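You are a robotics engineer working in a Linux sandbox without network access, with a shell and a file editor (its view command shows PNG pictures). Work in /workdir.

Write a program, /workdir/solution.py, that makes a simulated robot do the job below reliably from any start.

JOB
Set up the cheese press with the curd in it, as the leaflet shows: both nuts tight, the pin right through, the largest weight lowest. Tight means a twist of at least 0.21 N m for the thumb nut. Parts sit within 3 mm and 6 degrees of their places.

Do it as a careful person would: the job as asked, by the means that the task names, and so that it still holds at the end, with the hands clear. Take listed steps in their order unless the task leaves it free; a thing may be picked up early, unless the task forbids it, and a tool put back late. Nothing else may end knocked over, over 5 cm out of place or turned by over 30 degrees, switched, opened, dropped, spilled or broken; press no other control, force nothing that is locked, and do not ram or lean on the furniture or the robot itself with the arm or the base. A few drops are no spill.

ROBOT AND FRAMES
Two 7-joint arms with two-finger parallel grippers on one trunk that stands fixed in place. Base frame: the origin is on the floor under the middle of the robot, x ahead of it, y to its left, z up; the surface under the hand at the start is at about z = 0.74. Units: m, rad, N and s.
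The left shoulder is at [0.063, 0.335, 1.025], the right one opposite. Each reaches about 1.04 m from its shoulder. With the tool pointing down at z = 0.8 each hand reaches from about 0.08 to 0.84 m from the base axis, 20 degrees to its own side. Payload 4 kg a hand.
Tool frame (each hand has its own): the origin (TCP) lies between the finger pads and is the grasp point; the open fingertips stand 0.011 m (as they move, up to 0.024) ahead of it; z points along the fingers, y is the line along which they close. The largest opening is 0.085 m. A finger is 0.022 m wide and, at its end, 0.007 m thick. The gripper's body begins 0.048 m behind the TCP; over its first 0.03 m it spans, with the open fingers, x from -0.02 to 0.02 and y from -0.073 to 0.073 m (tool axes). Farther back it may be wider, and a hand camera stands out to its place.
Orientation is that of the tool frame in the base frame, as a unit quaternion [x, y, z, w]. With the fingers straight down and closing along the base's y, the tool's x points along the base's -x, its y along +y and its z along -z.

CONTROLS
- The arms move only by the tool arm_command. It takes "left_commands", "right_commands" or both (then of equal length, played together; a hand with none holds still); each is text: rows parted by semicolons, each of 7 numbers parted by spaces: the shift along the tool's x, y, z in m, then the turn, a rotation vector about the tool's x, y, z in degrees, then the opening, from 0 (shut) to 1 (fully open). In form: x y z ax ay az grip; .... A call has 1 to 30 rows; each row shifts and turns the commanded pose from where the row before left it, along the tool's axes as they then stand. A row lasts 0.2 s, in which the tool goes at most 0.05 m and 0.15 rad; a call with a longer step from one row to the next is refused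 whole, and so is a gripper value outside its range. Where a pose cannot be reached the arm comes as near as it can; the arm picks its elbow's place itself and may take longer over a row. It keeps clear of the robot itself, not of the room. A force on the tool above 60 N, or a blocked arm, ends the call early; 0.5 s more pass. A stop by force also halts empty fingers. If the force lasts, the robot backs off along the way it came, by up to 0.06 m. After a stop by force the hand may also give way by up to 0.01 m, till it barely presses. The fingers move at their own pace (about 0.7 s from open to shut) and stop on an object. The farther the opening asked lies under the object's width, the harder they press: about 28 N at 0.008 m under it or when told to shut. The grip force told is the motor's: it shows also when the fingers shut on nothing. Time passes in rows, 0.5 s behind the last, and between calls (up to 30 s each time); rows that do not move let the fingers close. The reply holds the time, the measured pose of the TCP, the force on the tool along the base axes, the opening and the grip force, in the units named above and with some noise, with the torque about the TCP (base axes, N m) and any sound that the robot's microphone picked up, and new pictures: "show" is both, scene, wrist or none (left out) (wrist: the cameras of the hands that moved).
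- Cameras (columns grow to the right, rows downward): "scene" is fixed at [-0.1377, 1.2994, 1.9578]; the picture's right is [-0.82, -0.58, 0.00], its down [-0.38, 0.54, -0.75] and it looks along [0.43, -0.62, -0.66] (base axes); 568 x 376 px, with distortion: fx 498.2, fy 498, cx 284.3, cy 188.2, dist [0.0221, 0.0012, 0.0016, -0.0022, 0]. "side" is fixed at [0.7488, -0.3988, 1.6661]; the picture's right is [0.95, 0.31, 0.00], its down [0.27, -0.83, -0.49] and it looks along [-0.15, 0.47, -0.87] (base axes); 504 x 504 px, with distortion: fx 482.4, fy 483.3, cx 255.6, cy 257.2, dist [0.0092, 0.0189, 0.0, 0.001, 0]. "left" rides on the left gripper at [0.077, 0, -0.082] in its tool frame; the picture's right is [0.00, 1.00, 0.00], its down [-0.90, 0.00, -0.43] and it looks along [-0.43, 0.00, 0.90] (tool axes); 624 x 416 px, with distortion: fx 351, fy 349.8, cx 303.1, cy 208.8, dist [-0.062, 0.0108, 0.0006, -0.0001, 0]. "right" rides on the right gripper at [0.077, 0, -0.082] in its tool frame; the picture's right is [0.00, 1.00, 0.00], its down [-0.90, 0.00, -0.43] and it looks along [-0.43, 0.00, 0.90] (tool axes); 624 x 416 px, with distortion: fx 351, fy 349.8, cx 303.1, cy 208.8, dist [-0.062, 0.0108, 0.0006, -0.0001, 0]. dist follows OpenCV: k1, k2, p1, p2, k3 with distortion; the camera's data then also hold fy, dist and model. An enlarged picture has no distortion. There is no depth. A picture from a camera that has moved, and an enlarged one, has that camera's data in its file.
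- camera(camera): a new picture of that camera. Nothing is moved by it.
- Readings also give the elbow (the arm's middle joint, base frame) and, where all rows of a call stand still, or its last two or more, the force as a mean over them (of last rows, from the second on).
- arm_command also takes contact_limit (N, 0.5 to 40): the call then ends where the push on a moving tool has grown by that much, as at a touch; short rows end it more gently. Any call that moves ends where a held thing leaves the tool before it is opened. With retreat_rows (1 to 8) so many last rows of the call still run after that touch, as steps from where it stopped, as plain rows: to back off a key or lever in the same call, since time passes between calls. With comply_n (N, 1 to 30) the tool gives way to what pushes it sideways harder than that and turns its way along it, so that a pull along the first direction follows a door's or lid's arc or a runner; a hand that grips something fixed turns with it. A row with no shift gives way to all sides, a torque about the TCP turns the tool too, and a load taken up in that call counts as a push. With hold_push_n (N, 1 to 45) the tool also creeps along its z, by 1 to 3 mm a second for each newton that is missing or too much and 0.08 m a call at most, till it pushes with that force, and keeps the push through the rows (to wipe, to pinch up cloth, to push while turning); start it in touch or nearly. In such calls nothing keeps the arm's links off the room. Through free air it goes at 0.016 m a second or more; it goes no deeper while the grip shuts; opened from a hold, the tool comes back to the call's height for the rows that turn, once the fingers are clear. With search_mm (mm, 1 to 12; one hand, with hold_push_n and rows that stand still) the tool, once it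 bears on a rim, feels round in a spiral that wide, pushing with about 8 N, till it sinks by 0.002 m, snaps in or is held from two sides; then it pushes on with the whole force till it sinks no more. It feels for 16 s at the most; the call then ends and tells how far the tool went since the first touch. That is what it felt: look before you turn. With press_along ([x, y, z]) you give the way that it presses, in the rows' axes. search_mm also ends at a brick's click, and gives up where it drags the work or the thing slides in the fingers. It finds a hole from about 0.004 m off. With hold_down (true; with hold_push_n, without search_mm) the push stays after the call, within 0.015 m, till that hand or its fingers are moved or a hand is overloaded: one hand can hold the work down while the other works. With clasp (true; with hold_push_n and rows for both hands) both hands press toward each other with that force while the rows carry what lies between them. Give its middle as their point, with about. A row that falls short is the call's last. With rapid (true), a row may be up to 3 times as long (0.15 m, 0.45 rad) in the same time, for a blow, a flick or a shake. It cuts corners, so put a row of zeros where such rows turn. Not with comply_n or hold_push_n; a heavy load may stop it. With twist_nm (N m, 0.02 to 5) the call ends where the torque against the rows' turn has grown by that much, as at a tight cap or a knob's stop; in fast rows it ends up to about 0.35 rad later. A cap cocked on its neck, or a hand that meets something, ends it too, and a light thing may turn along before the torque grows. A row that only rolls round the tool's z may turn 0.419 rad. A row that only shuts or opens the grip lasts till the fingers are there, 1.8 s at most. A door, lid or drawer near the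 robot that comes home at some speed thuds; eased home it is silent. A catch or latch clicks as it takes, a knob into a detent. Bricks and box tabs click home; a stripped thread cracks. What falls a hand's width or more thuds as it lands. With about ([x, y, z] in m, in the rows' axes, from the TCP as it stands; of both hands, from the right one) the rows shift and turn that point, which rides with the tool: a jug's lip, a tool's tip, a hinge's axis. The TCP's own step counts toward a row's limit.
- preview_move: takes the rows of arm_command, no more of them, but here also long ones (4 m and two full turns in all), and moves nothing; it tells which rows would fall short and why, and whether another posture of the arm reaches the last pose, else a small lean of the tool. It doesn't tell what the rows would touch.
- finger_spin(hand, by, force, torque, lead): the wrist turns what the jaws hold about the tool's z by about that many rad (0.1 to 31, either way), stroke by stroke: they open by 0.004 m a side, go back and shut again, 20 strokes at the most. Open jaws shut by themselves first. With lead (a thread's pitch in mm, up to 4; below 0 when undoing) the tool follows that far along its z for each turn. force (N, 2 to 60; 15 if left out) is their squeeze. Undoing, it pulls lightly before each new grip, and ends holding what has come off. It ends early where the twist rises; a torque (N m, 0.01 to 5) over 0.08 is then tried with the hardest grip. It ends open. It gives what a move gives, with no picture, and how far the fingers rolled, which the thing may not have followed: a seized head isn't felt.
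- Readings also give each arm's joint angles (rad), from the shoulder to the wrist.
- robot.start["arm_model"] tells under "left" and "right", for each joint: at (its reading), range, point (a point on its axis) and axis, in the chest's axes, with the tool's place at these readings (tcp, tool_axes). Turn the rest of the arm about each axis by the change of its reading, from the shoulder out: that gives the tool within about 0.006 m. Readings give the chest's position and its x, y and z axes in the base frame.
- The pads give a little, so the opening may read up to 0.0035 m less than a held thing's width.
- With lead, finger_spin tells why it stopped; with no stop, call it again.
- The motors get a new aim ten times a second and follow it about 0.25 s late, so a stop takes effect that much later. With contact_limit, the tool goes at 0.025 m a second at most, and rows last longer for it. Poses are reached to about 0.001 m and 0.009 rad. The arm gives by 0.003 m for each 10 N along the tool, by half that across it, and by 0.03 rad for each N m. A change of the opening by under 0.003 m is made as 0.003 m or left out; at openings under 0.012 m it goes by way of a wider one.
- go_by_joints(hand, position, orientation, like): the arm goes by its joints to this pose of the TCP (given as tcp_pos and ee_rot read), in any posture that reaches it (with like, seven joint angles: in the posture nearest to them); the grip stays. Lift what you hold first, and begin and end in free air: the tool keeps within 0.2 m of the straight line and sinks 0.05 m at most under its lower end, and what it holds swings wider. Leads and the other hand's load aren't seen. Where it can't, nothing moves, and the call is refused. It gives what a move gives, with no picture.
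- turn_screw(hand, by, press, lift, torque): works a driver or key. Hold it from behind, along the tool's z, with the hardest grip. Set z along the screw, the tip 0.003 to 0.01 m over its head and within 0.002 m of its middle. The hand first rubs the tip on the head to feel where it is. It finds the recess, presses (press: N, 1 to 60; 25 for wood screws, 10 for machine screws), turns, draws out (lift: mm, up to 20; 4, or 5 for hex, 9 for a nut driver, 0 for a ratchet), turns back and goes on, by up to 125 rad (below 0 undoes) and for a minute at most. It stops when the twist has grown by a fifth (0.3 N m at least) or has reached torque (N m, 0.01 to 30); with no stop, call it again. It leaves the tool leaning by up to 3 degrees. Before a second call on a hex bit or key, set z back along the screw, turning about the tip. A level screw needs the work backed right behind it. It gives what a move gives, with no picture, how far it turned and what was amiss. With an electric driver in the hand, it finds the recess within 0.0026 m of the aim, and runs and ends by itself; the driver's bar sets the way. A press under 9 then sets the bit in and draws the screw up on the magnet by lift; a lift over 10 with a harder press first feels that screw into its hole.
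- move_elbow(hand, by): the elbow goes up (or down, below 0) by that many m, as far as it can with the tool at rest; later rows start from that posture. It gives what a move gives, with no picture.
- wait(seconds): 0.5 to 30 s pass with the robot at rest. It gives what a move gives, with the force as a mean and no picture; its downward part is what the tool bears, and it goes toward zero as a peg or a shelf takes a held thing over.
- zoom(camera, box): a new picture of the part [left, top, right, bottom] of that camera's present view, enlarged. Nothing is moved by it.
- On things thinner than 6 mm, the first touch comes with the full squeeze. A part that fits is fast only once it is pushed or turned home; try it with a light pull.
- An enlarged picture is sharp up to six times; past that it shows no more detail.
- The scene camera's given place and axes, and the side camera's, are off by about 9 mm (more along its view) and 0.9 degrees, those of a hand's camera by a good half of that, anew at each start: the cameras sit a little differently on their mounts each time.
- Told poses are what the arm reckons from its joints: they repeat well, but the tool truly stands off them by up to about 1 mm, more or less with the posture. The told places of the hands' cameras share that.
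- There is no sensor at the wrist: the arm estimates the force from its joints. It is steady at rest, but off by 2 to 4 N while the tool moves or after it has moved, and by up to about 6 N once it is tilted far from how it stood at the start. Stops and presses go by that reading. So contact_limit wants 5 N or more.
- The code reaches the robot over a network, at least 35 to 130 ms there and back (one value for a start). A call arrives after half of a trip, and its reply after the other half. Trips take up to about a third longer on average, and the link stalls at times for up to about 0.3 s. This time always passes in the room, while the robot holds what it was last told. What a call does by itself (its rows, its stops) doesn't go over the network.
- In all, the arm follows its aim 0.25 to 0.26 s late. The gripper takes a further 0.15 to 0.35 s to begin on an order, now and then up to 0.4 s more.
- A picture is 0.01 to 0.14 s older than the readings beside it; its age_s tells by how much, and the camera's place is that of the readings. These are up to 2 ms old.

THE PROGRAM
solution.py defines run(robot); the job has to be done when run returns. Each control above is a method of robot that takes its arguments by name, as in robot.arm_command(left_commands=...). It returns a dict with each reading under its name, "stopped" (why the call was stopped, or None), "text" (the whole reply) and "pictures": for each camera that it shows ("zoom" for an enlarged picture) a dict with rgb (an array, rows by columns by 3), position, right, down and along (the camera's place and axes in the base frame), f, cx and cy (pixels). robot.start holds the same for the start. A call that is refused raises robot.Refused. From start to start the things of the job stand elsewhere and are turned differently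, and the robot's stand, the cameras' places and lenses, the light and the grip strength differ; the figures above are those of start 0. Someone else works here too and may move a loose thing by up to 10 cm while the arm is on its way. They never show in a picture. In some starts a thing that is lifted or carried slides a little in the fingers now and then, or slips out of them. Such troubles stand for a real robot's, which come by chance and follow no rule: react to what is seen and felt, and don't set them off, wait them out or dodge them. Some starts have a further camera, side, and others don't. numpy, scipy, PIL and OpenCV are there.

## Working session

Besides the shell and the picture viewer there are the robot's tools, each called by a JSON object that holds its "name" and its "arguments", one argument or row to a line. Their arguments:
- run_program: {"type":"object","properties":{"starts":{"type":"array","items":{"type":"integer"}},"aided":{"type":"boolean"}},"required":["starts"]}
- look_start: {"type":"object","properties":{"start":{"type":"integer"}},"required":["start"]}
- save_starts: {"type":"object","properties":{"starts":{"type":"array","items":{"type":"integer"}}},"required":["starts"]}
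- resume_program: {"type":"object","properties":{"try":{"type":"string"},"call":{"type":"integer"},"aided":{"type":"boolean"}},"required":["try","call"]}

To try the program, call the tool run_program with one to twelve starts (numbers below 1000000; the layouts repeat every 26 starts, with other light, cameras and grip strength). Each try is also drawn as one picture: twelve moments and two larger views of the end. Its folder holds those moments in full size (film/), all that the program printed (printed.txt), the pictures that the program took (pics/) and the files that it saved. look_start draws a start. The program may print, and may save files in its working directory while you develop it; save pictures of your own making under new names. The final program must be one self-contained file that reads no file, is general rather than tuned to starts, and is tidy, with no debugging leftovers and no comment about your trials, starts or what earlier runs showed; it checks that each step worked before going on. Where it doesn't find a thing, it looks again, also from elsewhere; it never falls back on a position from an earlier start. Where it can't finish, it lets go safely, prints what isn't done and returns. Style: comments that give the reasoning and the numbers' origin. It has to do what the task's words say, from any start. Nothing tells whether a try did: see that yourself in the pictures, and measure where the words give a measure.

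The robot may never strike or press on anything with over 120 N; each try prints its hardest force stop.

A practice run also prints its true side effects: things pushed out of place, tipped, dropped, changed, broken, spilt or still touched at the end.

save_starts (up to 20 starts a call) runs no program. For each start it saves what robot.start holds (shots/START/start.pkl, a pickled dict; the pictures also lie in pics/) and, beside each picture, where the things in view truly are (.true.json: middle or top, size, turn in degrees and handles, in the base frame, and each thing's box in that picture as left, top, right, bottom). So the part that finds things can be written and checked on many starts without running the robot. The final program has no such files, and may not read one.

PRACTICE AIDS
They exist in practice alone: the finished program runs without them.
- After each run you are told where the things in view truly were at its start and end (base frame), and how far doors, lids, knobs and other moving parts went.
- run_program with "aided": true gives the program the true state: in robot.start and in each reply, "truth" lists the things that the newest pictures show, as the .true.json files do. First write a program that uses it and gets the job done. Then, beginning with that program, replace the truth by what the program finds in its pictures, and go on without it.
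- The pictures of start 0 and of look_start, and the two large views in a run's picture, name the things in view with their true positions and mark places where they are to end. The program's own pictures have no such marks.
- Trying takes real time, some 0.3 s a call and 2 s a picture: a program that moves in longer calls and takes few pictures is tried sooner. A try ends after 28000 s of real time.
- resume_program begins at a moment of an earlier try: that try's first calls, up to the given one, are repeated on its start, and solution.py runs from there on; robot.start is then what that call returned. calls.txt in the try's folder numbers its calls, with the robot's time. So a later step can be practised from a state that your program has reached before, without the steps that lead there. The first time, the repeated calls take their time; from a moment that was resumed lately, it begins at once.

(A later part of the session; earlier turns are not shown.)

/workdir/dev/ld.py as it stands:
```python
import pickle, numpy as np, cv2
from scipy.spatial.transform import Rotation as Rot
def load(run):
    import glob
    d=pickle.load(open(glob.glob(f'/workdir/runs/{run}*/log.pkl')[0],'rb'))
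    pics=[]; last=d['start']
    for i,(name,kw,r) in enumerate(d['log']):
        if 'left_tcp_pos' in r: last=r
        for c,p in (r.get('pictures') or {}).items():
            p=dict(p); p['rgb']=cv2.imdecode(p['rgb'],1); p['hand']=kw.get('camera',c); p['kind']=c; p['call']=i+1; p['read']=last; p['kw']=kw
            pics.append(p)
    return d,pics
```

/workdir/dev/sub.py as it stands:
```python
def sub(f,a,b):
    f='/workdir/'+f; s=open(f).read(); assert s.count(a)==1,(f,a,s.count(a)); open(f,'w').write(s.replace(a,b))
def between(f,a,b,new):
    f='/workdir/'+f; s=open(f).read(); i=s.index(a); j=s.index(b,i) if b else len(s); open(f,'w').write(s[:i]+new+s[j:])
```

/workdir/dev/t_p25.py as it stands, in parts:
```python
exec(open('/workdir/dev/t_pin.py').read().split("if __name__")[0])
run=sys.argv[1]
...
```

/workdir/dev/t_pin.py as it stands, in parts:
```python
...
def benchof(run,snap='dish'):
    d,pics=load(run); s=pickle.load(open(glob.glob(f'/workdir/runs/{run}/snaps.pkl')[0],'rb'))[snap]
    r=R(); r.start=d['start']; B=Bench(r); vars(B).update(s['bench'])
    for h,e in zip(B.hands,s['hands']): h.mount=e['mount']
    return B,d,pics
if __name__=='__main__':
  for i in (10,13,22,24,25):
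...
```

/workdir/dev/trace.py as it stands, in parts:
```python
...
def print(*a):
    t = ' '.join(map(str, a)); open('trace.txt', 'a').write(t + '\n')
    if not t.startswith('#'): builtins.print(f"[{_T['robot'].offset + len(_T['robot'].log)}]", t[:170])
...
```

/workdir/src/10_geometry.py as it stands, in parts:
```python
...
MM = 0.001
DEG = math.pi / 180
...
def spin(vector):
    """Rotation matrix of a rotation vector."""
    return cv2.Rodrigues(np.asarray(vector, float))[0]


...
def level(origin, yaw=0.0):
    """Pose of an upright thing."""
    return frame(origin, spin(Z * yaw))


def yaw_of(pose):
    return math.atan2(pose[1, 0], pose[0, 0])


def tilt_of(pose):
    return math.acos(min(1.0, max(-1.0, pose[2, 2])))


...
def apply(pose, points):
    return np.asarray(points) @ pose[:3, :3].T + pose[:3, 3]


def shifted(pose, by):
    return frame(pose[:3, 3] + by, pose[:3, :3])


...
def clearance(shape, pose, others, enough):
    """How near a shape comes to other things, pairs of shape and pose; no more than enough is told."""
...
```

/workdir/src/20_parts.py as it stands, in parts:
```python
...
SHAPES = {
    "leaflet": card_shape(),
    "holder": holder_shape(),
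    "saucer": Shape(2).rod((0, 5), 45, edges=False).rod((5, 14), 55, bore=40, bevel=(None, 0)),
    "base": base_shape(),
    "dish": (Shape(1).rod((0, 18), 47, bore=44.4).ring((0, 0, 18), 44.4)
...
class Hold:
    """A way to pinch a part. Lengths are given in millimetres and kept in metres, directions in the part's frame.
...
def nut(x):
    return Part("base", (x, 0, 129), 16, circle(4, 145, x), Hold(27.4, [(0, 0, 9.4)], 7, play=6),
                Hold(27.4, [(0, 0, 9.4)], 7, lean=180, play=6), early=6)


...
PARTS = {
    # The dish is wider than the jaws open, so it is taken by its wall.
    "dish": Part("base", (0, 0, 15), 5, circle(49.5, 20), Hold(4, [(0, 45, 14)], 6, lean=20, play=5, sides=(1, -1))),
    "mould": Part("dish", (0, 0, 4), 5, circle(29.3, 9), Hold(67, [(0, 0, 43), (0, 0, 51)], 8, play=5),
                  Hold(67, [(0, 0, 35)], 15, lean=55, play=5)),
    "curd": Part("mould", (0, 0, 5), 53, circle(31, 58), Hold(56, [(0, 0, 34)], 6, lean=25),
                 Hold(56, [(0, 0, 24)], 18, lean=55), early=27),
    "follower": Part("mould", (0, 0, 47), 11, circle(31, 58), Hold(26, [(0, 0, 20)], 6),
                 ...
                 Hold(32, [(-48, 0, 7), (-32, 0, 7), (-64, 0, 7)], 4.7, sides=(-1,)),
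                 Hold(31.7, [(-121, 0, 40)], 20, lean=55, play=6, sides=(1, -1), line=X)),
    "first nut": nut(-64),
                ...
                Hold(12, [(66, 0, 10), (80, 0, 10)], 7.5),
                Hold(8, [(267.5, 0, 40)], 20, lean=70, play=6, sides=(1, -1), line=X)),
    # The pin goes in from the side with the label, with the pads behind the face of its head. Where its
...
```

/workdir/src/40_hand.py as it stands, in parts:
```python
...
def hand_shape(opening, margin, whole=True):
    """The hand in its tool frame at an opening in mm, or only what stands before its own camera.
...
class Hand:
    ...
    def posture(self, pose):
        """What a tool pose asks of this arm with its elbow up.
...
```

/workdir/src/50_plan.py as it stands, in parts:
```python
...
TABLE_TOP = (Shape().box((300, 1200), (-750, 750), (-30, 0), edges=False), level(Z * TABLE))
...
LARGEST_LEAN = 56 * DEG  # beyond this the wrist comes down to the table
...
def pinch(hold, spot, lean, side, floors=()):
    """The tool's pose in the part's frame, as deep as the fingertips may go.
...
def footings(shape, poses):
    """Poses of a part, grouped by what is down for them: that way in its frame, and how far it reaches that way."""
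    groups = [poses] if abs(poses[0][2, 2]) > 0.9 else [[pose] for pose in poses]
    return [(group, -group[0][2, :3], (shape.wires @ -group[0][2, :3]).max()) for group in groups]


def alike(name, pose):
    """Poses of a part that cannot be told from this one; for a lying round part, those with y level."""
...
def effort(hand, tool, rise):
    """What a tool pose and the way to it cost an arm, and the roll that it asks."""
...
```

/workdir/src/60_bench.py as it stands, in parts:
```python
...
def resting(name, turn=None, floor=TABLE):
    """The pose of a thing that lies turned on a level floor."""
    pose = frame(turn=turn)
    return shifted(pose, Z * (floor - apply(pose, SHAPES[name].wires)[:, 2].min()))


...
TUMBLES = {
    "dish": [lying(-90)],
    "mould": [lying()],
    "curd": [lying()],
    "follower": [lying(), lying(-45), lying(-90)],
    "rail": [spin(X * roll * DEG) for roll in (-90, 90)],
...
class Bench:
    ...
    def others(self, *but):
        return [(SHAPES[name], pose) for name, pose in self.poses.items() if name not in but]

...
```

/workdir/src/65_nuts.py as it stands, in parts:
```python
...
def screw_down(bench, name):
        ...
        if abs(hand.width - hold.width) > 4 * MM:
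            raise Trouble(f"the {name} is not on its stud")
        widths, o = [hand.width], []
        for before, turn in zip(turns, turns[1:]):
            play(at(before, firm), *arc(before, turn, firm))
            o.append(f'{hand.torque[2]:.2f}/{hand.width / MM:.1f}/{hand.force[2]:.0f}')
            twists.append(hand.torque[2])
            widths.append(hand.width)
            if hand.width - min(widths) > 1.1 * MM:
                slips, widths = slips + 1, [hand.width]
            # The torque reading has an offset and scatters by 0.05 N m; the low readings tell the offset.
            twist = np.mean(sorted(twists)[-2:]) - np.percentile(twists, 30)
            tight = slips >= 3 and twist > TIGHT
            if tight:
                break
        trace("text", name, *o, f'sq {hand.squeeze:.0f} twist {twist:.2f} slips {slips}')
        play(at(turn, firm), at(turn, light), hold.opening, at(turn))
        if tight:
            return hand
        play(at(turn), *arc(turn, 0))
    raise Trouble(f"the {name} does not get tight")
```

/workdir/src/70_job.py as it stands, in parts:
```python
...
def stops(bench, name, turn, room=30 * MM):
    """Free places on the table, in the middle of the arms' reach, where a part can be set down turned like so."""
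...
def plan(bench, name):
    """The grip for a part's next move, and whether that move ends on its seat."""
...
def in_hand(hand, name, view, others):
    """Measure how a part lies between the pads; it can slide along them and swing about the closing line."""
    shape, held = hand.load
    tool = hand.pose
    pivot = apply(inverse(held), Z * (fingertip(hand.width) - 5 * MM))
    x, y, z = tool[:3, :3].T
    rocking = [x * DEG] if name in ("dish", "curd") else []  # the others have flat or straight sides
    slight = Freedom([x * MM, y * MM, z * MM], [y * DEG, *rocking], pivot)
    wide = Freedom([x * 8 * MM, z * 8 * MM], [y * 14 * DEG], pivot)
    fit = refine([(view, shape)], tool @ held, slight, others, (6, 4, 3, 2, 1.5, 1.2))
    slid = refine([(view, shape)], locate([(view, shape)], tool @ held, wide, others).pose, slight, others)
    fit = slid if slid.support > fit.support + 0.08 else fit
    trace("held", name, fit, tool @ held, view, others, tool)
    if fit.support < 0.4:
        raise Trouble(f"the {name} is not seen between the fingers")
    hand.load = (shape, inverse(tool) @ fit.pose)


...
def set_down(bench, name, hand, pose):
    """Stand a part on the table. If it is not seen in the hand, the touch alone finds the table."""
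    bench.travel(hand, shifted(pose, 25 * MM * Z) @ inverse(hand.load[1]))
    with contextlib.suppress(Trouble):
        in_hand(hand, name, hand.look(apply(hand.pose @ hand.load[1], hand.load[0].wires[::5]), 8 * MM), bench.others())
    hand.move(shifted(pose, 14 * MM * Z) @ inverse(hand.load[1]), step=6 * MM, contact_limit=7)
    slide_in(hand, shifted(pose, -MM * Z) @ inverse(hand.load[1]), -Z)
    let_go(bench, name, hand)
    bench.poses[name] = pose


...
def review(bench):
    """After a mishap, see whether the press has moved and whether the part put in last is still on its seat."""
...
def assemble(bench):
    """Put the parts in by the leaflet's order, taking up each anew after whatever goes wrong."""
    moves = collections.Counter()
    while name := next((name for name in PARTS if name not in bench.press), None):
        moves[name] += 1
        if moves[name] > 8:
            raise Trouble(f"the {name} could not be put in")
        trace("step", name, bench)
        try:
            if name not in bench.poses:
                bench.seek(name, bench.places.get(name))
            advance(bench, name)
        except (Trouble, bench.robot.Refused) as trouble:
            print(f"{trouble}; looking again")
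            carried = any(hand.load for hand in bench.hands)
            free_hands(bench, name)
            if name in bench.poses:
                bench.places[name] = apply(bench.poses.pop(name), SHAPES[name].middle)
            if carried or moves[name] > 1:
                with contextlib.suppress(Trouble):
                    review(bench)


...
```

```bash
cd /workdir; awk '{n=substr($1,2)+0; if ((n>=325 && n<=520) || $1!~/^#/) print}' runs/035_start10/trace.txt | cut -c1-230
```

```text
#335 text second nut: 0.20/26.0/7 0.16/26.0/6 0.06/26.0/6 0.25/26.0/6 0.24/26.0/6 0.36/26.0/5 0.16/26.0/7 0.19/26.0/6 sq 22 twist 0.22 slips 0
#346 text second nut: 0.16/26.0/8 0.23/26.0/6 0.29/26.0/6 0.24/26.0/6 0.07/26.0/6 0.36/26.0/6 0.47/26.8/5 0.28/27.6/5 sq 22 twist 0.27 slips 1
turning the second nut was stopped: stopped in row 3 (left hand): the held thing left the tool; the commanded pose is now the measured one; looking again
#365 survey second nut: 0.33 937 [699.4 144.9 774.1] yaw -18 tilt 91
#371 survey second nut: 0.21 956 [711.1 160.5 771.9] yaw 127 tilt 84
#371 survey second nut: 0.30 719 [705.6 143.7 764.1] yaw -20 tilt 95
#371 measure second nut: 0.30 719 [6.0 -1.9 -10.5] [-1.8 -4.0 6.4] z 24.1 tilt 95.0
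#371 measure second nut: 0.30 719 [6.0 -1.9 -10.5] [-1.8 -4.0 6.4] z 24.1 tilt 95.0
#371 measure second nut: 0.30 719 [6.0 -1.9 -10.5] [-1.8 -4.0 6.4] z 24.1 tilt 95.0
#388 survey second nut: 0.32 427 [744.7 368.2 754.0] yaw 180 tilt 180
#395 survey second nut: 0.23 801 [782.1 326.9 753.6] yaw 91 tilt 88
#395 survey second nut: 0.28 237 [747.7 363.6 748.1] yaw -180 tilt 168
#395 measure second nut: 0.23 801 [37.0 -34.3 6.9] [73.7 -69.3 70.8] z 13.6 tilt 87.6
#395 measure second nut: 0.23 801 [37.0 -34.3 6.9] [73.7 -69.3 70.8] z 13.6 tilt 87.6
#395 measure second nut: 0.23 801 [37.0 -34.3 6.9] [73.7 -69.3 70.8] z 13.6 tilt 87.6
the second nut is nowhere to be seen; looking again
#401 measure base: 0.75 2101 [-9.0 11.8 0.0] [0.0 0.0 -2.6] z 0.0 tilt 0.0
#407 survey second nut: 0.69 952 [736.6 70.2 869.0] yaw -86 tilt 0
#413 survey second nut: 0.05 457 [769.3 85.6 760.0] yaw 0 tilt 0
#413 survey second nut: 0.71 950 [737.1 70.1 869.7] yaw -86 tilt 0
#413 measure second nut: 0.71 950 [0.5 -0.1 0.7] [-0.1 0.1 0.0] z 129.7 tilt 0.1
#413 measure second nut: 0.71 950 [0.5 -0.1 0.7] [-0.1 0.1 0.0] z 129.7 tilt 0.1
#413 measure second nut: 0.71 950 [0.5 -0.1 0.7] [-0.1 0.1 0.0] z 129.7 tilt 0.1
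#413 text second nut: left lean 23 span 112
#426 text second nut: 0.53/27.6/6 0.34/27.6/6 0.22/26.4/5 0.33/26.8/4 0.39/27.6/2 0.38/27.6/3 0.21/26.0/3 0.36/26.8/5 0.28/28.1/3 sq 21 twist 0.16 slips 3
#431 text second nut: 0.60/27.2/6 0.26/28.1/5 sq 22 twist 0.28 slips 4
#434 measure base: 0.74 82 [-1.0 0.1 0.0] [0.0 0.0 -0.3] z 0.0 tilt 0.0
#434 measure second nut: 0.94 307 [-1.3 0.0 0.0] [0.0 0.0 0.0] z 129.0 tilt 0.0
#434 text second nut: off seat [ 0. -0.  0.]
#434 plan plunger: left direct cost 0.8 lean 8 take [638.2 56.0 -9.4] put [685.4 73.6 -5.7]
#437 measure plunger: 0.96 212 [-0.4 0.6 0.0] [0.0 0.0 0.0] z 0.0 tilt 0.0
#439 measure plunger: 0.96 264 [-0.1 -0.1 0.0] [0.0 0.0 0.0] z 0.0 tilt 0.0
#441 at plunger: t 922 off [-0.6 -0.0 0.3] [0.0 0.1 0.0] F [0.5 -0.6 0.1] w 40.0 sq 0 
#442 shut plunger: t 924 off [-0.7 0.1 0.4] [-0.3 -0.2 0.0] F [0.5 -0.7 0.6] w 23.6 sq 22 
the left hand lost what it held; looking again
#452 measure base: 0.81 1953 [-1.5 -0.1 0.0] [0.0 0.0 -0.5] z 0.0 tilt 0.0
#459 survey plunger: 0.73 730 [584.2 -92.9 740.0] yaw 0 tilt 0
#465 survey plunger: 0.76 753 [584.1 -93.0 740.0] yaw 0 tilt 0
#465 survey plunger: 0.76 751 [584.0 -93.0 740.2] yaw 0 tilt 0
#465 measure plunger: 0.76 753 [-0.1 -0.1 0.0] [0.0 0.0 0.0] z 0.0 tilt 0.0
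#465 measure plunger: 0.76 753 [-0.1 -0.1 0.0] [0.0 0.0 0.0] z 0.0 tilt 0.0
#465 measure plunger: 0.76 753 [-0.1 -0.1 0.0] [0.0 0.0 0.0] z 0.0 tilt 0.0
#465 plan plunger: left direct cost 0.7 lean 8 take [640.1 56.3 -9.5] put [684.2 73.3 -5.2]
#469 measure plunger: 0.98 214 [-0.6 0.9 0.0] [0.0 0.0 0.0] z 0.0 tilt 0.0
#471 measure plunger: 0.95 263 [0.0 0.2 0.0] [0.0 0.0 0.0] z 0.0 tilt 0.0
#472 at plunger: t 974 off [0.1 -0.4 -0.2] [-0.2 -0.0 -0.1] F [0.3 0.2 0.6] w 40.0 sq 0 
#473 shut plunger: t 975 off [0.8 0.1 -0.0] [-0.1 -0.3 0.3] F [0.5 0.2 0.7] w 23.6 sq 21 
#476 held plunger: 0.40 199 [0.1 0.0 -0.7] [0.0 -0.6 -0.0] z 127.9 tilt 0.5
#476 measure rail: 0.89 223 [1.0 1.0 0.0] [0.0 0.0 -0.5] z 115.0 tilt 0.0
#478 held plunger: 0.62 198 [-1.7 0.1 -1.6] [-0.0 -6.3 0.0] z 143.3 tilt 6.7
#482 over plunger: t 988 off [-0.5 0.0 0.4] [0.1 -0.1 0.1] F [1.7 -0.1 -0.4] w 23.6 sq 22 
#483 in plunger: t 990 off [-0.1 -0.6 37.6] [-0.2 0.2 0.1] F [1.0 -0.2 0.3] w 23.6 sq 22 stopped in row 6 ( 37.6
#484 held plunger: 0.48 199 [-0.0 0.0 0.0] [-0.0 -0.2 -0.0] z 130.6 tilt 0.4
#484 true plunger: t 990 off [-0.1 -0.6 36.6] [-0.1 0.4 0.1] F [1.0 -0.2 0.3] w 23.6 sq 22 stopped in row 6 (
the plunger stuck 38 mm short of its seat
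#487 held plunger: 0.45 198 [0.2 0.0 0.3] [0.0 1.0 -0.0] z 122.1 tilt 0.8
#487 measure rail: 0.83 374 [-0.2 0.0 0.0] [0.0 0.0 -0.2] z 115.0 tilt 0.0
#489 held plunger: 0.51 199 [-0.3 -0.0 -0.2] [0.0 -0.9 -0.0] z 141.6 tilt 0.9
#490 over plunger: t 997 off [0.2 0.0 -0.6] [0.2 0.1 0.1] F [0.3 -0.9 0.0] w 23.6 sq 22 
#491 in plunger: t 998 off [0.0 -0.3 37.3] [0.2 0.1 0.1] F [1.3 -0.3 1.3] w 23.6 sq 22 stopped in row 6 ( 37.3
#492 held plunger: 0.58 202 [2.1 -0.0 0.7] [0.0 5.7 -0.0] z 130.3 tilt 5.6
#492 true plunger: t 998 off [-1.4 0.1 35.9] [-1.0 -5.5 0.1] F [1.3 -0.3 1.3] w 23.6 sq 22 stopped in row 6 (
the plunger stuck 37 mm short of its seat
#495 held plunger: 0.56 202 [-0.6 0.0 0.3] [-0.0 -0.6 -0.0] z 127.8 tilt 0.6
#495 measure rail: 0.86 240 [0.3 -0.1 0.0] [0.0 0.0 0.1] z 115.0 tilt 0.0
#497 held plunger: 0.60 202 [0.4 -0.0 -0.6] [0.0 -0.1 -0.0] z 141.3 tilt 0.2
#498 over plunger: t 1006 off [-0.4 -0.1 0.6] [0.2 0.1 -0.1] F [0.6 -1.2 -0.2] w 23.6 sq 22 
#499 in plunger: t 1009 off [1.1 -0.0 0.4] [-0.3 0.2 0.2] F [1.3 -0.6 2.4] w 23.6 sq 22  0.4
#500 held plunger: 0.77 116 [0.1 -0.3 0.8] [0.0 1.8 -0.0] z 92.7 tilt 1.7
#500 true plunger: t 1009 off [-0.9 -0.3 -1.4] [-0.7 -1.6 0.2] F [1.3 -0.6 2.4] w 23.6 sq 22 
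#503 measure rail: 1.00 100 [-0.0 -2.2 0.0] [0.0 0.0 -0.0] z 115.0 tilt 0.0
#503 measure plunger: 0.96 208 [0.2 -0.2 0.0] [0.0 0.0 0.0] z 94.0 tilt 0.0
#503 text plunger: off seat [-2.   0.3  0. ]
#503 plan arm: left direct cost 3.0 lean 8 take [528.9 41.4 -104.4] put [705.5 86.6 -101.8]
#506 measure arm: 0.97 454 [0.1 -0.7 0.0] [0.0 0.0 -0.1] z 0.0 tilt 0.0
#508 measure arm: 0.87 278 [0.1 0.4 0.0] [0.0 0.0 0.1] z 0.0 tilt 0.0
#509 at arm: t 1024 off [0.3 0.1 -0.2] [0.0 -0.0 -0.0] F [0.9 1.1 0.4] w 27.6 sq 0 
#510 shut arm: t 1025 off [0.3 0.1 0.1] [-0.1 -0.0 -0.0] F [0.8 1.1 0.4] w 12.0 sq 22 
#513 held arm: 0.85 146 [0.2 0.1 -0.7] [-0.0 -0.5 -0.0] z 218.3 tilt 0.7
#513 measure rail: 0.73 476 [0.4 -0.2 0.0] [0.0 0.0 0.0] z 115.0 tilt 0.0
#515 held arm: 0.78 146 [-0.3 -0.1 2.9] [0.0 1.5 -0.0] z 192.4 tilt 1.6
#518 over arm: t 1036 off [0.1 -0.1 -1.3] [0.3 -0.1 0.0] F [1.7 -0.8 -1.5] w 12.0 sq 22 
#519 in arm: t 1042 off [-0.4 0.2 1.3] [-0.6 -0.1 -0.0] F [1.7 -0.9 2.0] w 12.0 sq 21  1.3
#520 held arm: 0.77 138 [-0.0 0.0 -1.1] [-0.0 -0.5 0.0] z 155.7 tilt 1.0
#520 true arm: t 1042 off [-0.3 -2.6 0.9] [-1.0 -0.1 -0.0] F [1.7 -0.9 2.0] w 12.0 sq 21 
DONE
```

```bash
cd /workdir; cat dev/lg.py; python dev/lg.py 035_start10 345 362
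```

```text
import sys; sys.path.insert(0,'/workdir/dev')
from ld import *
import glob
run=glob.glob(f'/workdir/runs/{sys.argv[1]}*')[0]
d,p=load(sys.argv[1]); n=len(open(run+'/calls.txt').read().strip().split('\n')); off=n-len(d['log'])
a,b=int(sys.argv[2]),int(sys.argv[3])
for i,(name,kw,r) in enumerate(d['log']):
    c=i+1+off
    if not a<=c<=b: continue
    if 'time' not in r or name in('zoom','camera'): print(c,name,r.get('refused','')); continue
    s='right' if 'right_commands' in kw or kw.get('hand')=='right' else 'left'
    if name=='wait' and len(sys.argv)>4: s=sys.argv[4]
    rows=kw.get(s+'_commands','').split(';'); o={k:v for k,v in kw.items() if 'commands' not in k}
    q=Rot.from_quat(r[s+'_ee_rot']).as_matrix()
    print(c,name,s[0],len(rows),'g%.1f'%(float(rows[-1].split()[-1])*85) if rows[0] else '',o or '',f"t{r['time']:.1f}",np.round(np.array(r[s+'_tcp_pos'])*1000,1),'yaw %.1f'%np.degrees(np.arctan2(q[1,0],q[0,0])),'F',r[s+'_ft_force'],'T',r[s+'_wrist_torque'],'w%.1f'%(r[s+'_gripper_width']*1000),r[s+'_grasp_force'],r['stopped'] or '',{k:v for k,v in r.items() if k not in('text','pictures','stopped','time') and not k.startswith(('left','right','chest'))} or '')
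345 arm_command l 3 g15.4  t756.3 [747.   55.6 896.4] yaw -55.6 F [0.8, -2.1, 5.3] T [-0.2, 0.01, 0.47] w26.8 22.0  
346 arm_command l 3 g15.4  t757.5 [746.6  54.3 896.3] yaw -68.1 F [1.8, -5.5, 5.2] T [-0.09, 0.45, 0.28] w27.6 22.1  
347 arm_command l 4 g39.4  t759.5 [747.   59.8 897.5] yaw -68.2 F [1.0, 0.5, -2.2] T [-0.13, 0.02, 0.12] w39.2 0.2  
348 arm_command l 14 g39.4  t763.0 [745.3  57.4 897.3] yaw 29.1 F [1.3, 0.4, -1.5] T [0.07, -0.03, 0.17] w39.2 0.1  
349 arm_command l 4 g15.4  t764.8 [744.9  60.6 898.4] yaw 29.4 F [-5.4, 3.4, 9.2] T [0.29, 0.23, 0.25] w27.6 21.3  
350 arm_command l 3 g15.4  t766.0 [746.2  60.5 895.5] yaw 17.2 F [-0.6, 2.0, 5.3] T [0.21, 0.05, 0.4] w28.1 21.8  
351 arm_command l 3 g15.4  t767.2 [747.2  60.4 895.1] yaw 5.0 F [1.2, 2.6, 5.6] T [0.23, 0.0, 0.1] w26.8 21.5  
352 arm_command l 3 g15.4  t768.5 [746.8  60.2 895.2] yaw -7.0 F [-0.2, 1.2, 5.3] T [0.06, 0.21, 0.27] w26.4 21.9  
353 arm_command l 3 g15.4  t769.7 [748.3  58.5 895.2] yaw -19.1 F [4.0, -0.3, 2.0] T [0.05, -0.06, 0.5] w27.2 21.9  
354 arm_command l 3 g15.4  t770.9 [747.4  56.2 895.1] yaw -31.9 F [3.9, -3.1, 2.2] T [0.07, 0.1, 0.17] w27.2 21.8  
355 arm_command l 3 g15.4  t772.1 [747.   54.6 895.2] yaw -43.9 F [3.1, -5.2, 3.0] T [-0.06, 0.32, 0.14] w25.6 19.7  
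356 arm_command l 3 g15.4  t773.3 [746.7  55.9 895.1] yaw -56.2 F [0.8, -3.2, 2.6] T [-0.28, 0.04, 0.3] w16.8 2.8  
357 arm_command l 3 g15.4  t774.7 [745.5  54.  895.3] yaw -68.5 F [1.7, 0.3, -0.6] T [-0.24, 0.13, -0.05] w15.6 0.1 stopped in row 3 (left hand): the held thing left the tool; the commanded pose is now the measured one {'stopped in row 3 (left hand)': 'the held thing left the tool; the commanded pose is now the measured one'}
358 arm_command l 1 g39.4  t776.0 [745.8  54.7 895.1] yaw -68.6 F [1.6, -0.4, -0.2] T [0.24, 0.13, 0.06] w39.6 0.0  
359 arm_command l 5 g39.4  t777.6 [745.4  54.7 940.5] yaw -68.6 F [1.2, -1.0, -1.8] T [0.24, 0.2, 0.0] w39.6 0.0  
360 arm_command l 13 g39.4  t780.8 [676.9 -39.5 971.3] yaw -0.2 F [0.8, 0.6, -0.9] T [0.04, -0.02, 0.1] w39.6 0.0  
361 zoom 
362 arm_command l 7 g39.4  t783.0 [625.5  57.2 967.2] yaw 0.1 F [1.2, -0.9, -1.6] T [0.21, -0.14, 0.27] w39.6 0.2  
```

```bash
cd /workdir; cat dev/tg.py; python dev/tg.py 035_start10 '*_476_held*' '*_478_held*' '*_484_held*' '*_492_held*' '*_497_held*' '*_500_held*'; grep -h "held" runs/035_start1[04]/trace.txt | awk '{print $3,$4,$5,$6}' | sed 's/: / /' | awk '{k=$1; s=$2; if ($2!~/^[0-9]/) {k=$1$2; s=$3}; a[k]=a[k]" "s} END {for (k in a) print k, a[k]}'
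```

```text
import sys,glob,cv2,numpy as np
run=glob.glob(f'/workdir/runs/{sys.argv[1]}*')[0]
fs=[]
for a in sys.argv[2:]:
    fs+=sorted(glob.glob(f'{run}/t{int(a):03d}_*.jpg')) if a.isdigit() else sorted(glob.glob(f'{run}/{a}'))
ims=[cv2.resize(cv2.imread(f),(624,416),interpolation=cv2.INTER_AREA) for f in fs]
cols=2 if len(ims)<=4 else 3
if cols==3: ims=[cv2.resize(i,(500,333),interpolation=cv2.INTER_AREA) for i in ims]
cols=min(cols,len(ims))
while len(ims)%cols: ims.append(np.zeros_like(ims[0]))
cv2.imwrite('/workdir/dev/v.png',np.vstack([np.hstack(ims[i:i+cols]) for i in range(0,len(ims),cols)])); print([f.split('/')[-1] for f in fs])
['t075_476_held_plunger.jpg', 't077_478_held_plunger.jpg', 't078_484_held_plunger.jpg', 't082_492_held_plunger.jpg', 't085_497_held_plunger.jpg', 't086_500_held_plunger.jpg']
dish  0.75 0.81 0.83 0.79 0.79 0.80
curd  0.71 0.78 0.83 0.60 0.69 0.84
rail  0.73 0.57 0.69 0.80 0.70 0.87
arm  0.85 0.78 0.77 0.83 0.87 0.83
mould  0.77 0.83 0.88 0.79 0.80 0.80
pin  0.89 0.87 0.87 0.93 0.93 0.84 0.87 0.97
plunger  0.40 0.62 0.48 0.45 0.51 0.58 0.56 0.60 0.77 0.76 0.82 0.88
follower  0.84 0.92 0.92 0.71 0.82 0.89
smallweight  0.70 0.67 0.65 0.91 0.96 0.94
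secondnut  0.83 0.92 0.92 was 0.87 0.91 0.92
largeweight  0.89 0.90 0.89 0.92 0.97 0.95
handlost  what
middleweight  0.86 0.74 0.90 0.80 0.84 0.74
firstnut  0.89 0.94 0.94 0.89 0.93 0.93
```

View /workdir/dev/v.png

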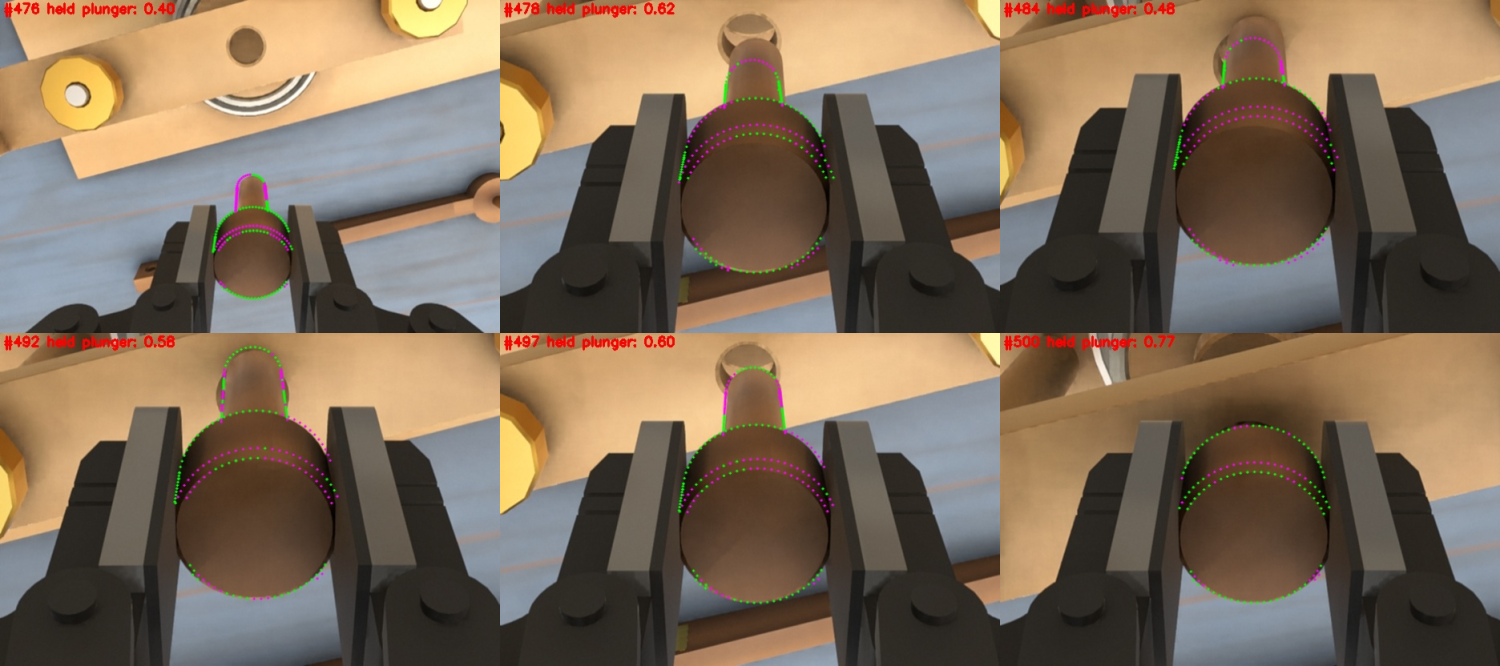

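```bash
cd /workdir; python - <<'P'
exec(open('dev/sub.py').read())
sub('src/70_job.py','''if name in ("dish", "curd") else []  # the others have flat or straight sides''','''if name in ("dish", "curd", "plunger") else []  # on the others it would not show''')
sub('src/20_parts.py','''Hold(27.4, [(0, 0, 9.4)], 7, play=6),
''','''Hold(27.4, [(0, 0, 9.4)], 7, play=6, aside=0),
''')
sub('src/65_nuts.py','''> 1.1 * MM:''','''> 0.6 * MM:  # two steps of the reading''')
sub('src/65_nuts.py','''slips >= 3 and''','''slips >= 2 and''')
sub('src/70_job.py','''            carried = any(hand.load for hand in bench.hands)
''','')
sub('src/70_job.py','''            if carried or moves[name] > 1:
                with contextlib.suppress(Trouble):
                    review(bench)
''','''            with contextlib.suppress(Trouble):
                review(bench)
''')
P
dev/b; grep -h "text.*nut" runs/035_start1[04]/trace.txt | cut -c1-260
```

```text
1868 solution.py
#144 text first nut: left lean 0 span 60
#185 text first nut: 0.42/26.0/8 0.11/26.0/6 0.02/26.0/6 0.29/26.0/7 0.28/26.0/7 sq 21 twist 0.21 slips 0
#193 text first nut: 0.35/26.0/6 0.13/26.0/6 0.26/26.0/6 0.25/26.0/6 0.29/26.0/4 sq 22 twist 0.17 slips 0
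#201 text first nut: 0.36/25.6/7 0.08/25.6/8 0.34/25.6/7 0.23/25.6/7 0.35/25.6/7 sq 22 twist 0.16 slips 0
#209 text first nut: 0.32/26.0/7 0.30/26.0/5 0.26/26.0/7 0.21/26.0/6 0.38/26.0/7 sq 22 twist 0.16 slips 0
#217 text first nut: 0.24/25.6/5 0.13/25.6/5 0.36/25.6/4 0.19/25.6/5 0.43/25.6/6 sq 22 twist 0.19 slips 0
#225 text first nut: 0.08/26.0/6 0.10/26.0/6 0.60/26.0/5 0.58/26.4/7 0.54/27.6/6 sq 22 twist 0.37 slips 1
#233 text first nut: 0.28/27.2/6 0.37/28.1/6 0.25/27.2/6 0.65/26.0/5 0.54/27.2/5 sq 22 twist 0.38 slips 3
#236 text first nut: off seat [-0.1 -0.   0. ]
#252 text second nut: left lean 23 span 97
#302 text second nut: 0.39/26.0/10 0.08/26.0/8 0.16/26.0/7 0.14/26.0/6 0.17/26.0/8 0.18/26.0/6 -0.01/26.0/6 0.16/26.0/6 sq 22 twist 0.14 slips 0
#313 text second nut: 0.22/25.6/6 0.19/25.6/6 0.15/25.6/7 0.12/25.6/5 0.17/25.6/6 0.14/26.0/7 0.29/26.0/6 0.16/26.0/6 sq 22 twist 0.19 slips 0
#324 text second nut: 0.21/26.0/9 0.17/26.0/8 0.29/26.0/6 0.18/26.0/7 0.08/26.0/7 0.10/26.0/6 0.17/26.0/5 -0.05/26.0/7 sq 22 twist 0.20 slips 0
#335 text second nut: 0.20/26.0/7 0.16/26.0/6 0.06/26.0/6 0.25/26.0/6 0.24/26.0/6 0.36/26.0/5 0.16/26.0/7 0.19/26.0/6 sq 22 twist 0.22 slips 0
#346 text second nut: 0.16/26.0/8 0.23/26.0/6 0.29/26.0/6 0.24/26.0/6 0.07/26.0/6 0.36/26.0/6 0.47/26.8/5 0.28/27.6/5 sq 22 twist 0.27 slips 1
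#413 text second nut: left lean 23 span 112
#426 text second nut: 0.53/27.6/6 0.34/27.6/6 0.22/26.4/5 0.33/26.8/4 0.39/27.6/2 0.38/27.6/3 0.21/26.0/3 0.36/26.8/5 0.28/28.1/3 sq 21 twist 0.16 slips 3
#431 text second nut: 0.60/27.2/6 0.26/28.1/5 sq 22 twist 0.28 slips 4
#434 text second nut: off seat [ 0. -0.  0.]
#152 text first nut: left lean 0 span 60
#193 text first nut: -0.22/27.6/10 -0.06/27.6/11 -0.16/27.6/9 -0.17/27.6/10 -0.07/27.6/11 sq 44 twist 0.10 slips 0
#201 text first nut: -0.25/25.5/12 -0.15/25.5/12 -0.16/25.5/12 -0.09/25.5/13 -0.03/25.5/14 sq 42 twist 0.12 slips 0
#209 text first nut: -0.09/27.6/12 -0.11/27.6/12 -0.09/27.6/13 -0.10/27.6/14 -0.12/27.6/13 sq 45 twist 0.11 slips 0
#217 text first nut: -0.23/27.6/14 -0.04/27.6/14 -0.10/27.6/13 -0.19/27.6/12 -0.11/27.6/14 sq 45 twist 0.12 slips 0
#225 text first nut: -0.06/26.0/11 0.49/26.5/11 0.34/27.3/9 0.30/27.6/10 0.16/27.6/10 sq 45 twist 0.56 slips 1
#233 text first nut: -0.14/27.6/9 -0.21/26.5/9 0.31/26.0/8 0.37/27.3/9 0.09/28.1/9 sq 45 twist 0.57 slips 2
#240 text first nut: 0.10/28.1/11 0.10/27.3/10 0.14/25.5/10 0.44/27.3/11 sq 44 twist 0.59 slips 3
#243 text first nut: off seat [-0.6 -0.2  0. ]
#259 text second nut: left lean 0 span 180
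#288 text second nut: -0.23/26.0/12 -0.36/26.0/12 -0.29/26.0/14 -0.04/26.0/13 -0.32/26.0/12 -0.17/26.0/12 -0.26/26.0/10 -0.09/26.0/12 -0.06/26.0/11 -0.03/26.0/10 -0.09/26.0/8 -0.27/26.0/8 -0.02/26.0/9 -0.10/26.0/10 -0.34/26.0/11 sq 41 twist 0.24 slips 0
#306 text second nut: -0.21/25.5/11 -0.17/25.5/13 -0.22/25.5/12 -0.27/25.5/12 -0.24/25.5/11 -0.07/25.5/11 -0.06/25.5/9 0.05/25.5/11 -0.12/25.5/11 -0.14/25.5/11 -0.24/25.5/12 -0.12/25.5/11 -0.15/25.5/10 -0.05/25.5/9 0.06/25.5/10 sq 40 twist 0.29 slips 0
#319 text second nut: 0.38/26.0/11 0.31/27.3/13 0.13/28.1/8 0.03/27.3/8 0.29/26.0/10 0.43/27.3/10 0.19/28.1/8 -0.08/27.6/9 0.03/26.0/5 0.40/27.3/7 sq 44 twist 0.60 slips 3
#322 text second nut: off seat [ 0.2 -0.2  0. ]
```

```bash
cd /workdir; cat > dev/t_tumble.py <<'P'
exec(open('/workdir/dev/t_pin.py').read().split("if __name__")[0])
import time,copy
run=sys.argv[1]; rng=np.random.default_rng(int(sys.argv[2]))
for n in (sys.argv[3:] or PARTS):
    if n=='second nut': continue
    B,d,pics=benchof(run,n); home=B.poses[n]
    for turn in TUMBLES.get(n,[]):
      for rep in range(2):
        while True:
            P=level([*(home[:2,3]+rng.uniform(-.12,.12,2)),0],rng.uniform(0,6.28))@resting(n,turn)
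            if clearance(SHAPES[n],P,B.others(n),.005)>=.005 and (B.table.find_simplex(apply(P,SHAPES[n].wires)[:,:2])>=0).all(): break
        B.poses[n]=P; o=f'{n} tilt {tilt_of(P)/DEG:.0f} at {P[:2,3]} gap {clearance(SHAPES[n],P,B.others(n),.06)*1000:.0f}:'; t0=time.time()
        for k in range(5):
            try: g,direct=plan(B,n)
            except Trouble as e: o+=' FAIL'; break
            o+=f' [{g.hand.side[0]} hold{PARTS[n].holds.index(g.hold)} {g.cost:.0f} -> tilt {tilt_of(g.put)/DEG:.0f}{" SEAT" if direct else ""}]'
            B.poses[n]=g.put
            if direct: break
        print(o,'%.0fs'%(time.time()-t0),flush=True)
P
(timeout 560 python dev/t_tumble.py 035_start14 1 dish mould curd follower rail > /tmp/a.txt 2>&1 &  timeout 560 python dev/t_tumble.py 035_start14 1 "first nut" plunger arm pin > /tmp/b.txt 2>&1; wait); cat /tmp/a.txt /tmp/b.txt
```

```text
dish tilt 180 at [0.51 0.3 ] gap 7: FAIL 4s
dish tilt 180 at [0.53 0.35] gap 14: FAIL 4s
mould tilt 90 at [0.72 0.13] gap 18: FAIL 13s
mould tilt 90 at [0.78 0.12] gap 18: FAIL 13s
curd tilt 90 at [0.63 0.39] gap 55: [l hold1 15 -> tilt 0] [l hold0 0 -> tilt 0 SEAT] 0s
curd tilt 90 at [0.63 0.41] gap 9: [l hold1 16 -> tilt 0] [l hold0 0 -> tilt 0 SEAT] 0s
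follower tilt 90 at [0.45 0.38] gap 27: [l hold1 1 -> tilt 90] [r hold0 17 -> tilt 0 SEAT] 8s
follower tilt 90 at [0.51 0.3 ] gap 33: [r hold0 17 -> tilt 0 SEAT] 1s
follower tilt 135 at [0.55 0.29] gap 14: [l hold1 5 -> tilt 90] [l hold0 17 -> tilt 0 SEAT] 8s
follower tilt 135 at [0.54 0.36] gap 60: [l hold1 5 -> tilt 90] [r hold0 17 -> tilt 0 SEAT] 8s
follower tilt 180 at [0.49 0.3 ] gap 13: [l hold1 15 -> tilt 90] [l hold0 17 -> tilt 0 SEAT] 9s
follower tilt 180 at [0.5  0.42] gap 37: [l hold1 15 -> tilt 90] [l hold0 17 -> tilt 0 SEAT] 9s
rail tilt 90 at [0.47 0.27] gap 39: FAIL 28s
rail tilt 90 at [0.46 0.26] gap 30: FAIL 29s
rail tilt 90 at [0.49 0.23] gap 6: FAIL 27s
rail tilt 90 at [0.53 0.29] gap 20: FAIL 27s
first nut tilt 90 at [0.65 0.44] gap 55: [l hold0 14 -> tilt 0 SEAT] 1s
first nut tilt 90 at [0.62 0.46] gap 60: [l hold0 14 -> tilt 0 SEAT] 1s
first nut tilt 180 at [0.53 0.4 ] gap 60: [l hold1 15 -> tilt 90] [r hold0 15 -> tilt 0 SEAT] 6s
first nut tilt 180 at [0.49 0.4 ] gap 60: [l hold1 15 -> tilt 90] [r hold0 15 -> tilt 0 SEAT] 5s
plunger tilt 83 at [ 0.51 -0.2 ] gap 20: [r hold0 12 -> tilt 0 SEAT] 1s
plunger tilt 83 at [ 0.49 -0.14] gap 35: [r hold0 11 -> tilt 0 SEAT] 1s
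plunger tilt 180 at [ 0.55 -0.22] gap 16: [l hold1 18 -> tilt 83] [l hold0 11 -> tilt 0 SEAT] 9s
plunger tilt 180 at [ 0.57 -0.06] gap 10: [l hold1 18 -> tilt 83] [l hold0 11 -> tilt 0 SEAT] 9s
arm tilt 106 at [0.43 0.17] gap 21: FAIL 22s
arm tilt 106 at [0.46 0.35] gap 42: FAIL 23s
arm tilt 106 at [0.45 0.23] gap 30: FAIL 23s
arm tilt 106 at [0.43 0.12] gap 60: FAIL 24s
pin tilt 80 at [0.76 0.02] gap 18: [l hold0 1 -> tilt 90 SEAT] 0s
pin tilt 80 at [ 0.73 -0.2 ] gap 60: [r hold0 0 -> tilt 90] [l hold0 1 -> tilt 90 SEAT] 3s
pin tilt 70 at [ 0.77 -0.16] gap 45: [r hold0 3 -> tilt 90] [l hold0 1 -> tilt 90 SEAT] 4s
pin tilt 70 at [ 0.85 -0.1 ] gap 14: [r hold0 7 -> tilt 90] [l hold0 1 -> tilt 90 SEAT] 4s
pin tilt 102 at [ 0.87 -0.1 ] gap 28: [r hold0 7 -> tilt 90 SEAT] 4s
pin tilt 102 at [0.92 0.  ] gap 19: FAIL 23s
```

```bash
cd /workdir; cat > dev/t_dbg.py <<'P'
exec(open('/workdir/dev/t_pin.py').read().split("if __name__")[0])
n=sys.argv[1]; B,d,pics=benchof('035_start14',n); home=B.poses[n]; part=PARTS[n]; shape=SHAPES[n]
P=level([0.5,0.3,0],float(sys.argv[2])*DEG)@shifted(resting(n,TUMBLES[n][0]),-apply(resting(n,TUMBLES[n][0]),shape.middle)*[1,1,0])
S=list(stops(B,n,np.eye(3))); print(len(S),[(s[:2,3],round(yaw_of(s)/DEG)) for s in S])
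hold=part.holds[1]
for lean,side in itertools.product(hold.leans,hold.sides):
    feet=[footings(shape,alike(n,P))[0],footings(shape,[S[0]])[0]]; spot=hold.spots[0]
    if min(down @ spin(hold.line * lean) @ hold.down for _, down, _ in feet) < math.cos(LARGEST_LEAN): continue
    tool = pinch(hold, spot, lean, side, [(down, reach - spot @ down - 2.3 * MM) for _, down, reach in feet])
    sh=hand_shape(round(hold.opening/MM),2)
    print(round(lean/DEG),side,tool[:3,3]*1000,np.linalg.det(tool[:3,:3]).round(2))
    for Q in [P]+S[:3]:
        T=Q@tool; print('    ',[round(effort(h,T,.07*Z)[0],1) for h in B.hands],np.array(B.hands[0].posture(T))*[1000,57,57,57,57,57],'table %.1f self %.1f'%(clearance(sh,T,[TABLE_TOP],.01)*1000,clearance(sh,T,[(shape,Q)],.01)*1000))
P
python dev/t_dbg.py rail 90; python dev/t_dbg.py arm 90
```

```text
8 [(array([0.57, 0.34]), 0), (array([0.54, 0.31]), 30), (array([0.51, 0.32]), 60), (array([0.46, 0.17]), 90), (array([0.51, 0.34]), 180), (array([0.5 , 0.29]), -150), (array([0.49, 0.28]), -120), (array([0.46, 0.11]), -90)]
38 1 [-121.    -10.23   46.76] 1.0
     [inf, 13.5] [228.82 -34.31  60.28 146.94  76.53 144.76] table -6.4 self -1.3
     [3.5, 3.5] [ 430.09  -25.91   45.41  109.53   51.88 -115.45] table 10.0 self -1.3
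     [4.4, 3.5] [ 539.29  -27.35   53.33   86.3    73.16 -146.73] table 10.0 self -1.3
     [inf, inf] [ 603.29  -20.3    59.54   70.17   86.3  -169.53] table 10.0 self -1.3
38 -1 [-121.    -10.23   46.76] 1.0
     [inf, 6.9] [228.82 -34.31  60.28 146.94  76.53 -34.31] table 4.1 self -1.3
     [6.9, 7.4] [430.09 -25.91  45.41 109.53  51.88  63.62] table 10.0 self -1.3
     [6.9, 6.9] [539.29 -27.35  53.33  86.3   73.16  32.34] table 10.0 self -1.3
     [6.9, inf] [603.29 -20.3   59.54  70.17  86.3    9.54] table 10.0 self -1.3
45 1 [-121.    -11.02   45.37] 1.0
     [inf, 9.9] [244.68 -30.55  51.03 144.02  58.95 148.52] table 3.7 self -1.3
     [5.1, 5.1] [ 445.1   -29.52   49.93  106.54   58.56 -119.05] table 10.0 self -1.3
     [6.0, 5.1] [ 566.22  -29.04   58.6    79.84   81.66 -148.43] table 10.0 self -1.3
     [inf, inf] [ 634.42  -20.77   65.73   61.06   96.64 -170.  ] table 10.0 self -1.3
45 -1 [-121.    -11.02   45.37] 1.0
     [inf, 5.1] [244.68 -30.55  51.03 144.02  58.95 -30.55] table 3.7 self -1.3
     [9.9, 10.3] [445.1  -29.52  49.93 106.54  58.56  60.02] table 10.0 self -1.3
     [9.9, 9.9] [566.22 -29.04  58.6   79.84  81.66  30.65] table 10.0 self -1.3
     [9.9, inf] [634.42 -20.77  65.73  61.06  96.64   9.08] table 10.0 self -1.3
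52 1 [-121.    -11.71   43.95] 1.0
     [inf, 6.9] [269.8  -27.1   43.93 139.45  41.17 151.97] table 3.5 self -0.3
     [6.9, 6.9] [ 461.78  -32.48   54.84  103.16   65.27 -122.02] table 10.0 self -0.3
     [7.9, 6.9] [ 591.88  -30.4    64.11   73.26   90.02 -149.78] table 10.0 self -0.3
     [inf, inf] [ 663.24  -21.14   72.33   51.38  107.13 -170.37] table 10.0 self -0.3
52 -1 [-121.    -11.71   43.95] 1.0
     [inf, 3.5] [269.8  -27.1   43.93 139.45  41.17 -27.1 ] table 3.5 self -0.3
     [13.5, 13.8] [461.78 -32.48  54.84 103.16  65.27  57.05] table 10.0 self -0.3
     [13.5, 13.5] [591.88 -30.4   64.11  73.26  90.02  29.29] table 10.0 self -0.3
     [inf, inf] [663.24 -21.14  72.33  51.38 107.13   8.7 ] table 10.0 self -0.3
7 [(array([ 0.46, -0.16]), 0), (array([0.43, 0.1 ]), 60), (array([0.5, 0. ]), 90), (array([ 0.74, -0.16]), 180), (array([0.68, 0.45]), -150), (array([0.59, 0.36]), -120), (array([0.5 , 0.28]), -90)]
52 1 [267.5  -14.72  43.73] 1.0
     [inf, inf] [ 206.64   27.41   64.98  151.08   87.65 -151.14] table -9.4 self 6.0
     [inf, 6.9] [1007.7   -47.98   92.49    0.    123.37 -137.51] table 10.0 self 6.0
     [inf, inf] [ 743.66   -9.82   93.54    0.    133.75 -159.04] table 10.0 self 6.0
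     [inf, inf] [704.94  -4.82  79.7   33.08 118.35 174.25] table 10.0 self 6.0
52 -1 [267.5  -14.72  43.73] 1.0
     [inf, inf] [206.64  27.41  64.98 151.08  87.65  27.93] table 2.1 self 6.0
     [inf, 13.5] [1007.7   -47.98   92.49    0.    123.37   41.56] table 10.0 self 6.0
     [inf, inf] [743.66  -9.82  93.54   0.   133.75  20.03] table 10.0 self 6.0
     [inf, inf] [704.94  -4.82  79.7   33.08 118.35  -4.82] table 10.0 self 6.0
```

```bash
cd /workdir; python - <<'P'
exec(open('dev/sub.py').read())
sub('src/20_parts.py','Hold(67, [(0, 0, 35)], 15, lean=55, play=5))','Hold(67, [(0, 0, 35)], 15, lean=100, play=5))')
sub('src/20_parts.py','Hold(56, [(0, 0, 24)], 18, lean=55)','Hold(56, [(0, 0, 24)], 18, lean=100)')
sub('src/20_parts.py','Hold(31.7, [(-121, 0, 40)], 20, lean=55,','Hold(31.7, [(-121, 0, 49)], 20, lean=100,')
sub('src/20_parts.py','Hold(8, [(267.5, 0, 40)], 20, lean=70,','Hold(8, [(267.5, 0, 40)], 20, lean=120,')
P
(timeout 560 python dev/t_tumble.py 035_start14 1 mould curd rail > /tmp/a.txt 2>&1 &  timeout 560 python dev/t_tumble.py 035_start14 2 mould arm > /tmp/b.txt 2>&1; wait); cat /tmp/a.txt /tmp/b.txt
```

```text
mould tilt 90 at [0.85 0.19] gap 7: [l hold0 15 -> tilt 0] [l hold0 0 -> tilt 0 SEAT] 2s
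mould tilt 90 at [0.72 0.21] gap 16: [l hold1 2 -> tilt 90] [l hold0 14 -> tilt 0] [l hold0 0 -> tilt 0 SEAT] 12s
curd tilt 90 at [0.63 0.39] gap 55: [l hold1 15 -> tilt 0] [l hold0 0 -> tilt 0 SEAT] 1s
curd tilt 90 at [0.63 0.41] gap 9: [l hold1 16 -> tilt 0] [l hold0 0 -> tilt 0 SEAT] 0s
rail tilt 90 at [0.46 0.19] gap 52: [l hold1 15 -> tilt 0] [l hold0 0 -> tilt 0 SEAT] 3s
rail tilt 90 at [0.47 0.27] gap 39: [l hold1 15 -> tilt 0] [l hold0 0 -> tilt 0 SEAT] 4s
rail tilt 90 at [0.49 0.23] gap 6: [r hold1 16 -> tilt 0] [l hold0 2 -> tilt 0 SEAT] 4s
rail tilt 90 at [0.53 0.29] gap 20: [l hold1 15 -> tilt 0] [l hold0 0 -> tilt 0 SEAT] 4s
mould tilt 90 at [0.78 0.3 ] gap 23: FAIL 14s
mould tilt 90 at [0.78 0.23] gap 31: FAIL 14s
arm tilt 106 at [0.47 0.13] gap 32: [l hold1 22 -> tilt 0] [l hold0 0 -> tilt 0 SEAT] 3s
arm tilt 106 at [0.56 0.15] gap 17: [l hold1 3 -> tilt 106] [r hold1 22 -> tilt 0] [l hold0 0 -> tilt 0 SEAT] 25s
arm tilt 106 at [0.43 0.29] gap 12: [l hold1 3 -> tilt 106] [l hold1 22 -> tilt 0] [l hold0 0 -> tilt 0 SEAT] 25s
arm tilt 106 at [0.46 0.22] gap 17: [l hold1 4 -> tilt 106] [l hold1 22 -> tilt 0] [l hold0 0 -> tilt 0 SEAT] 26s
```

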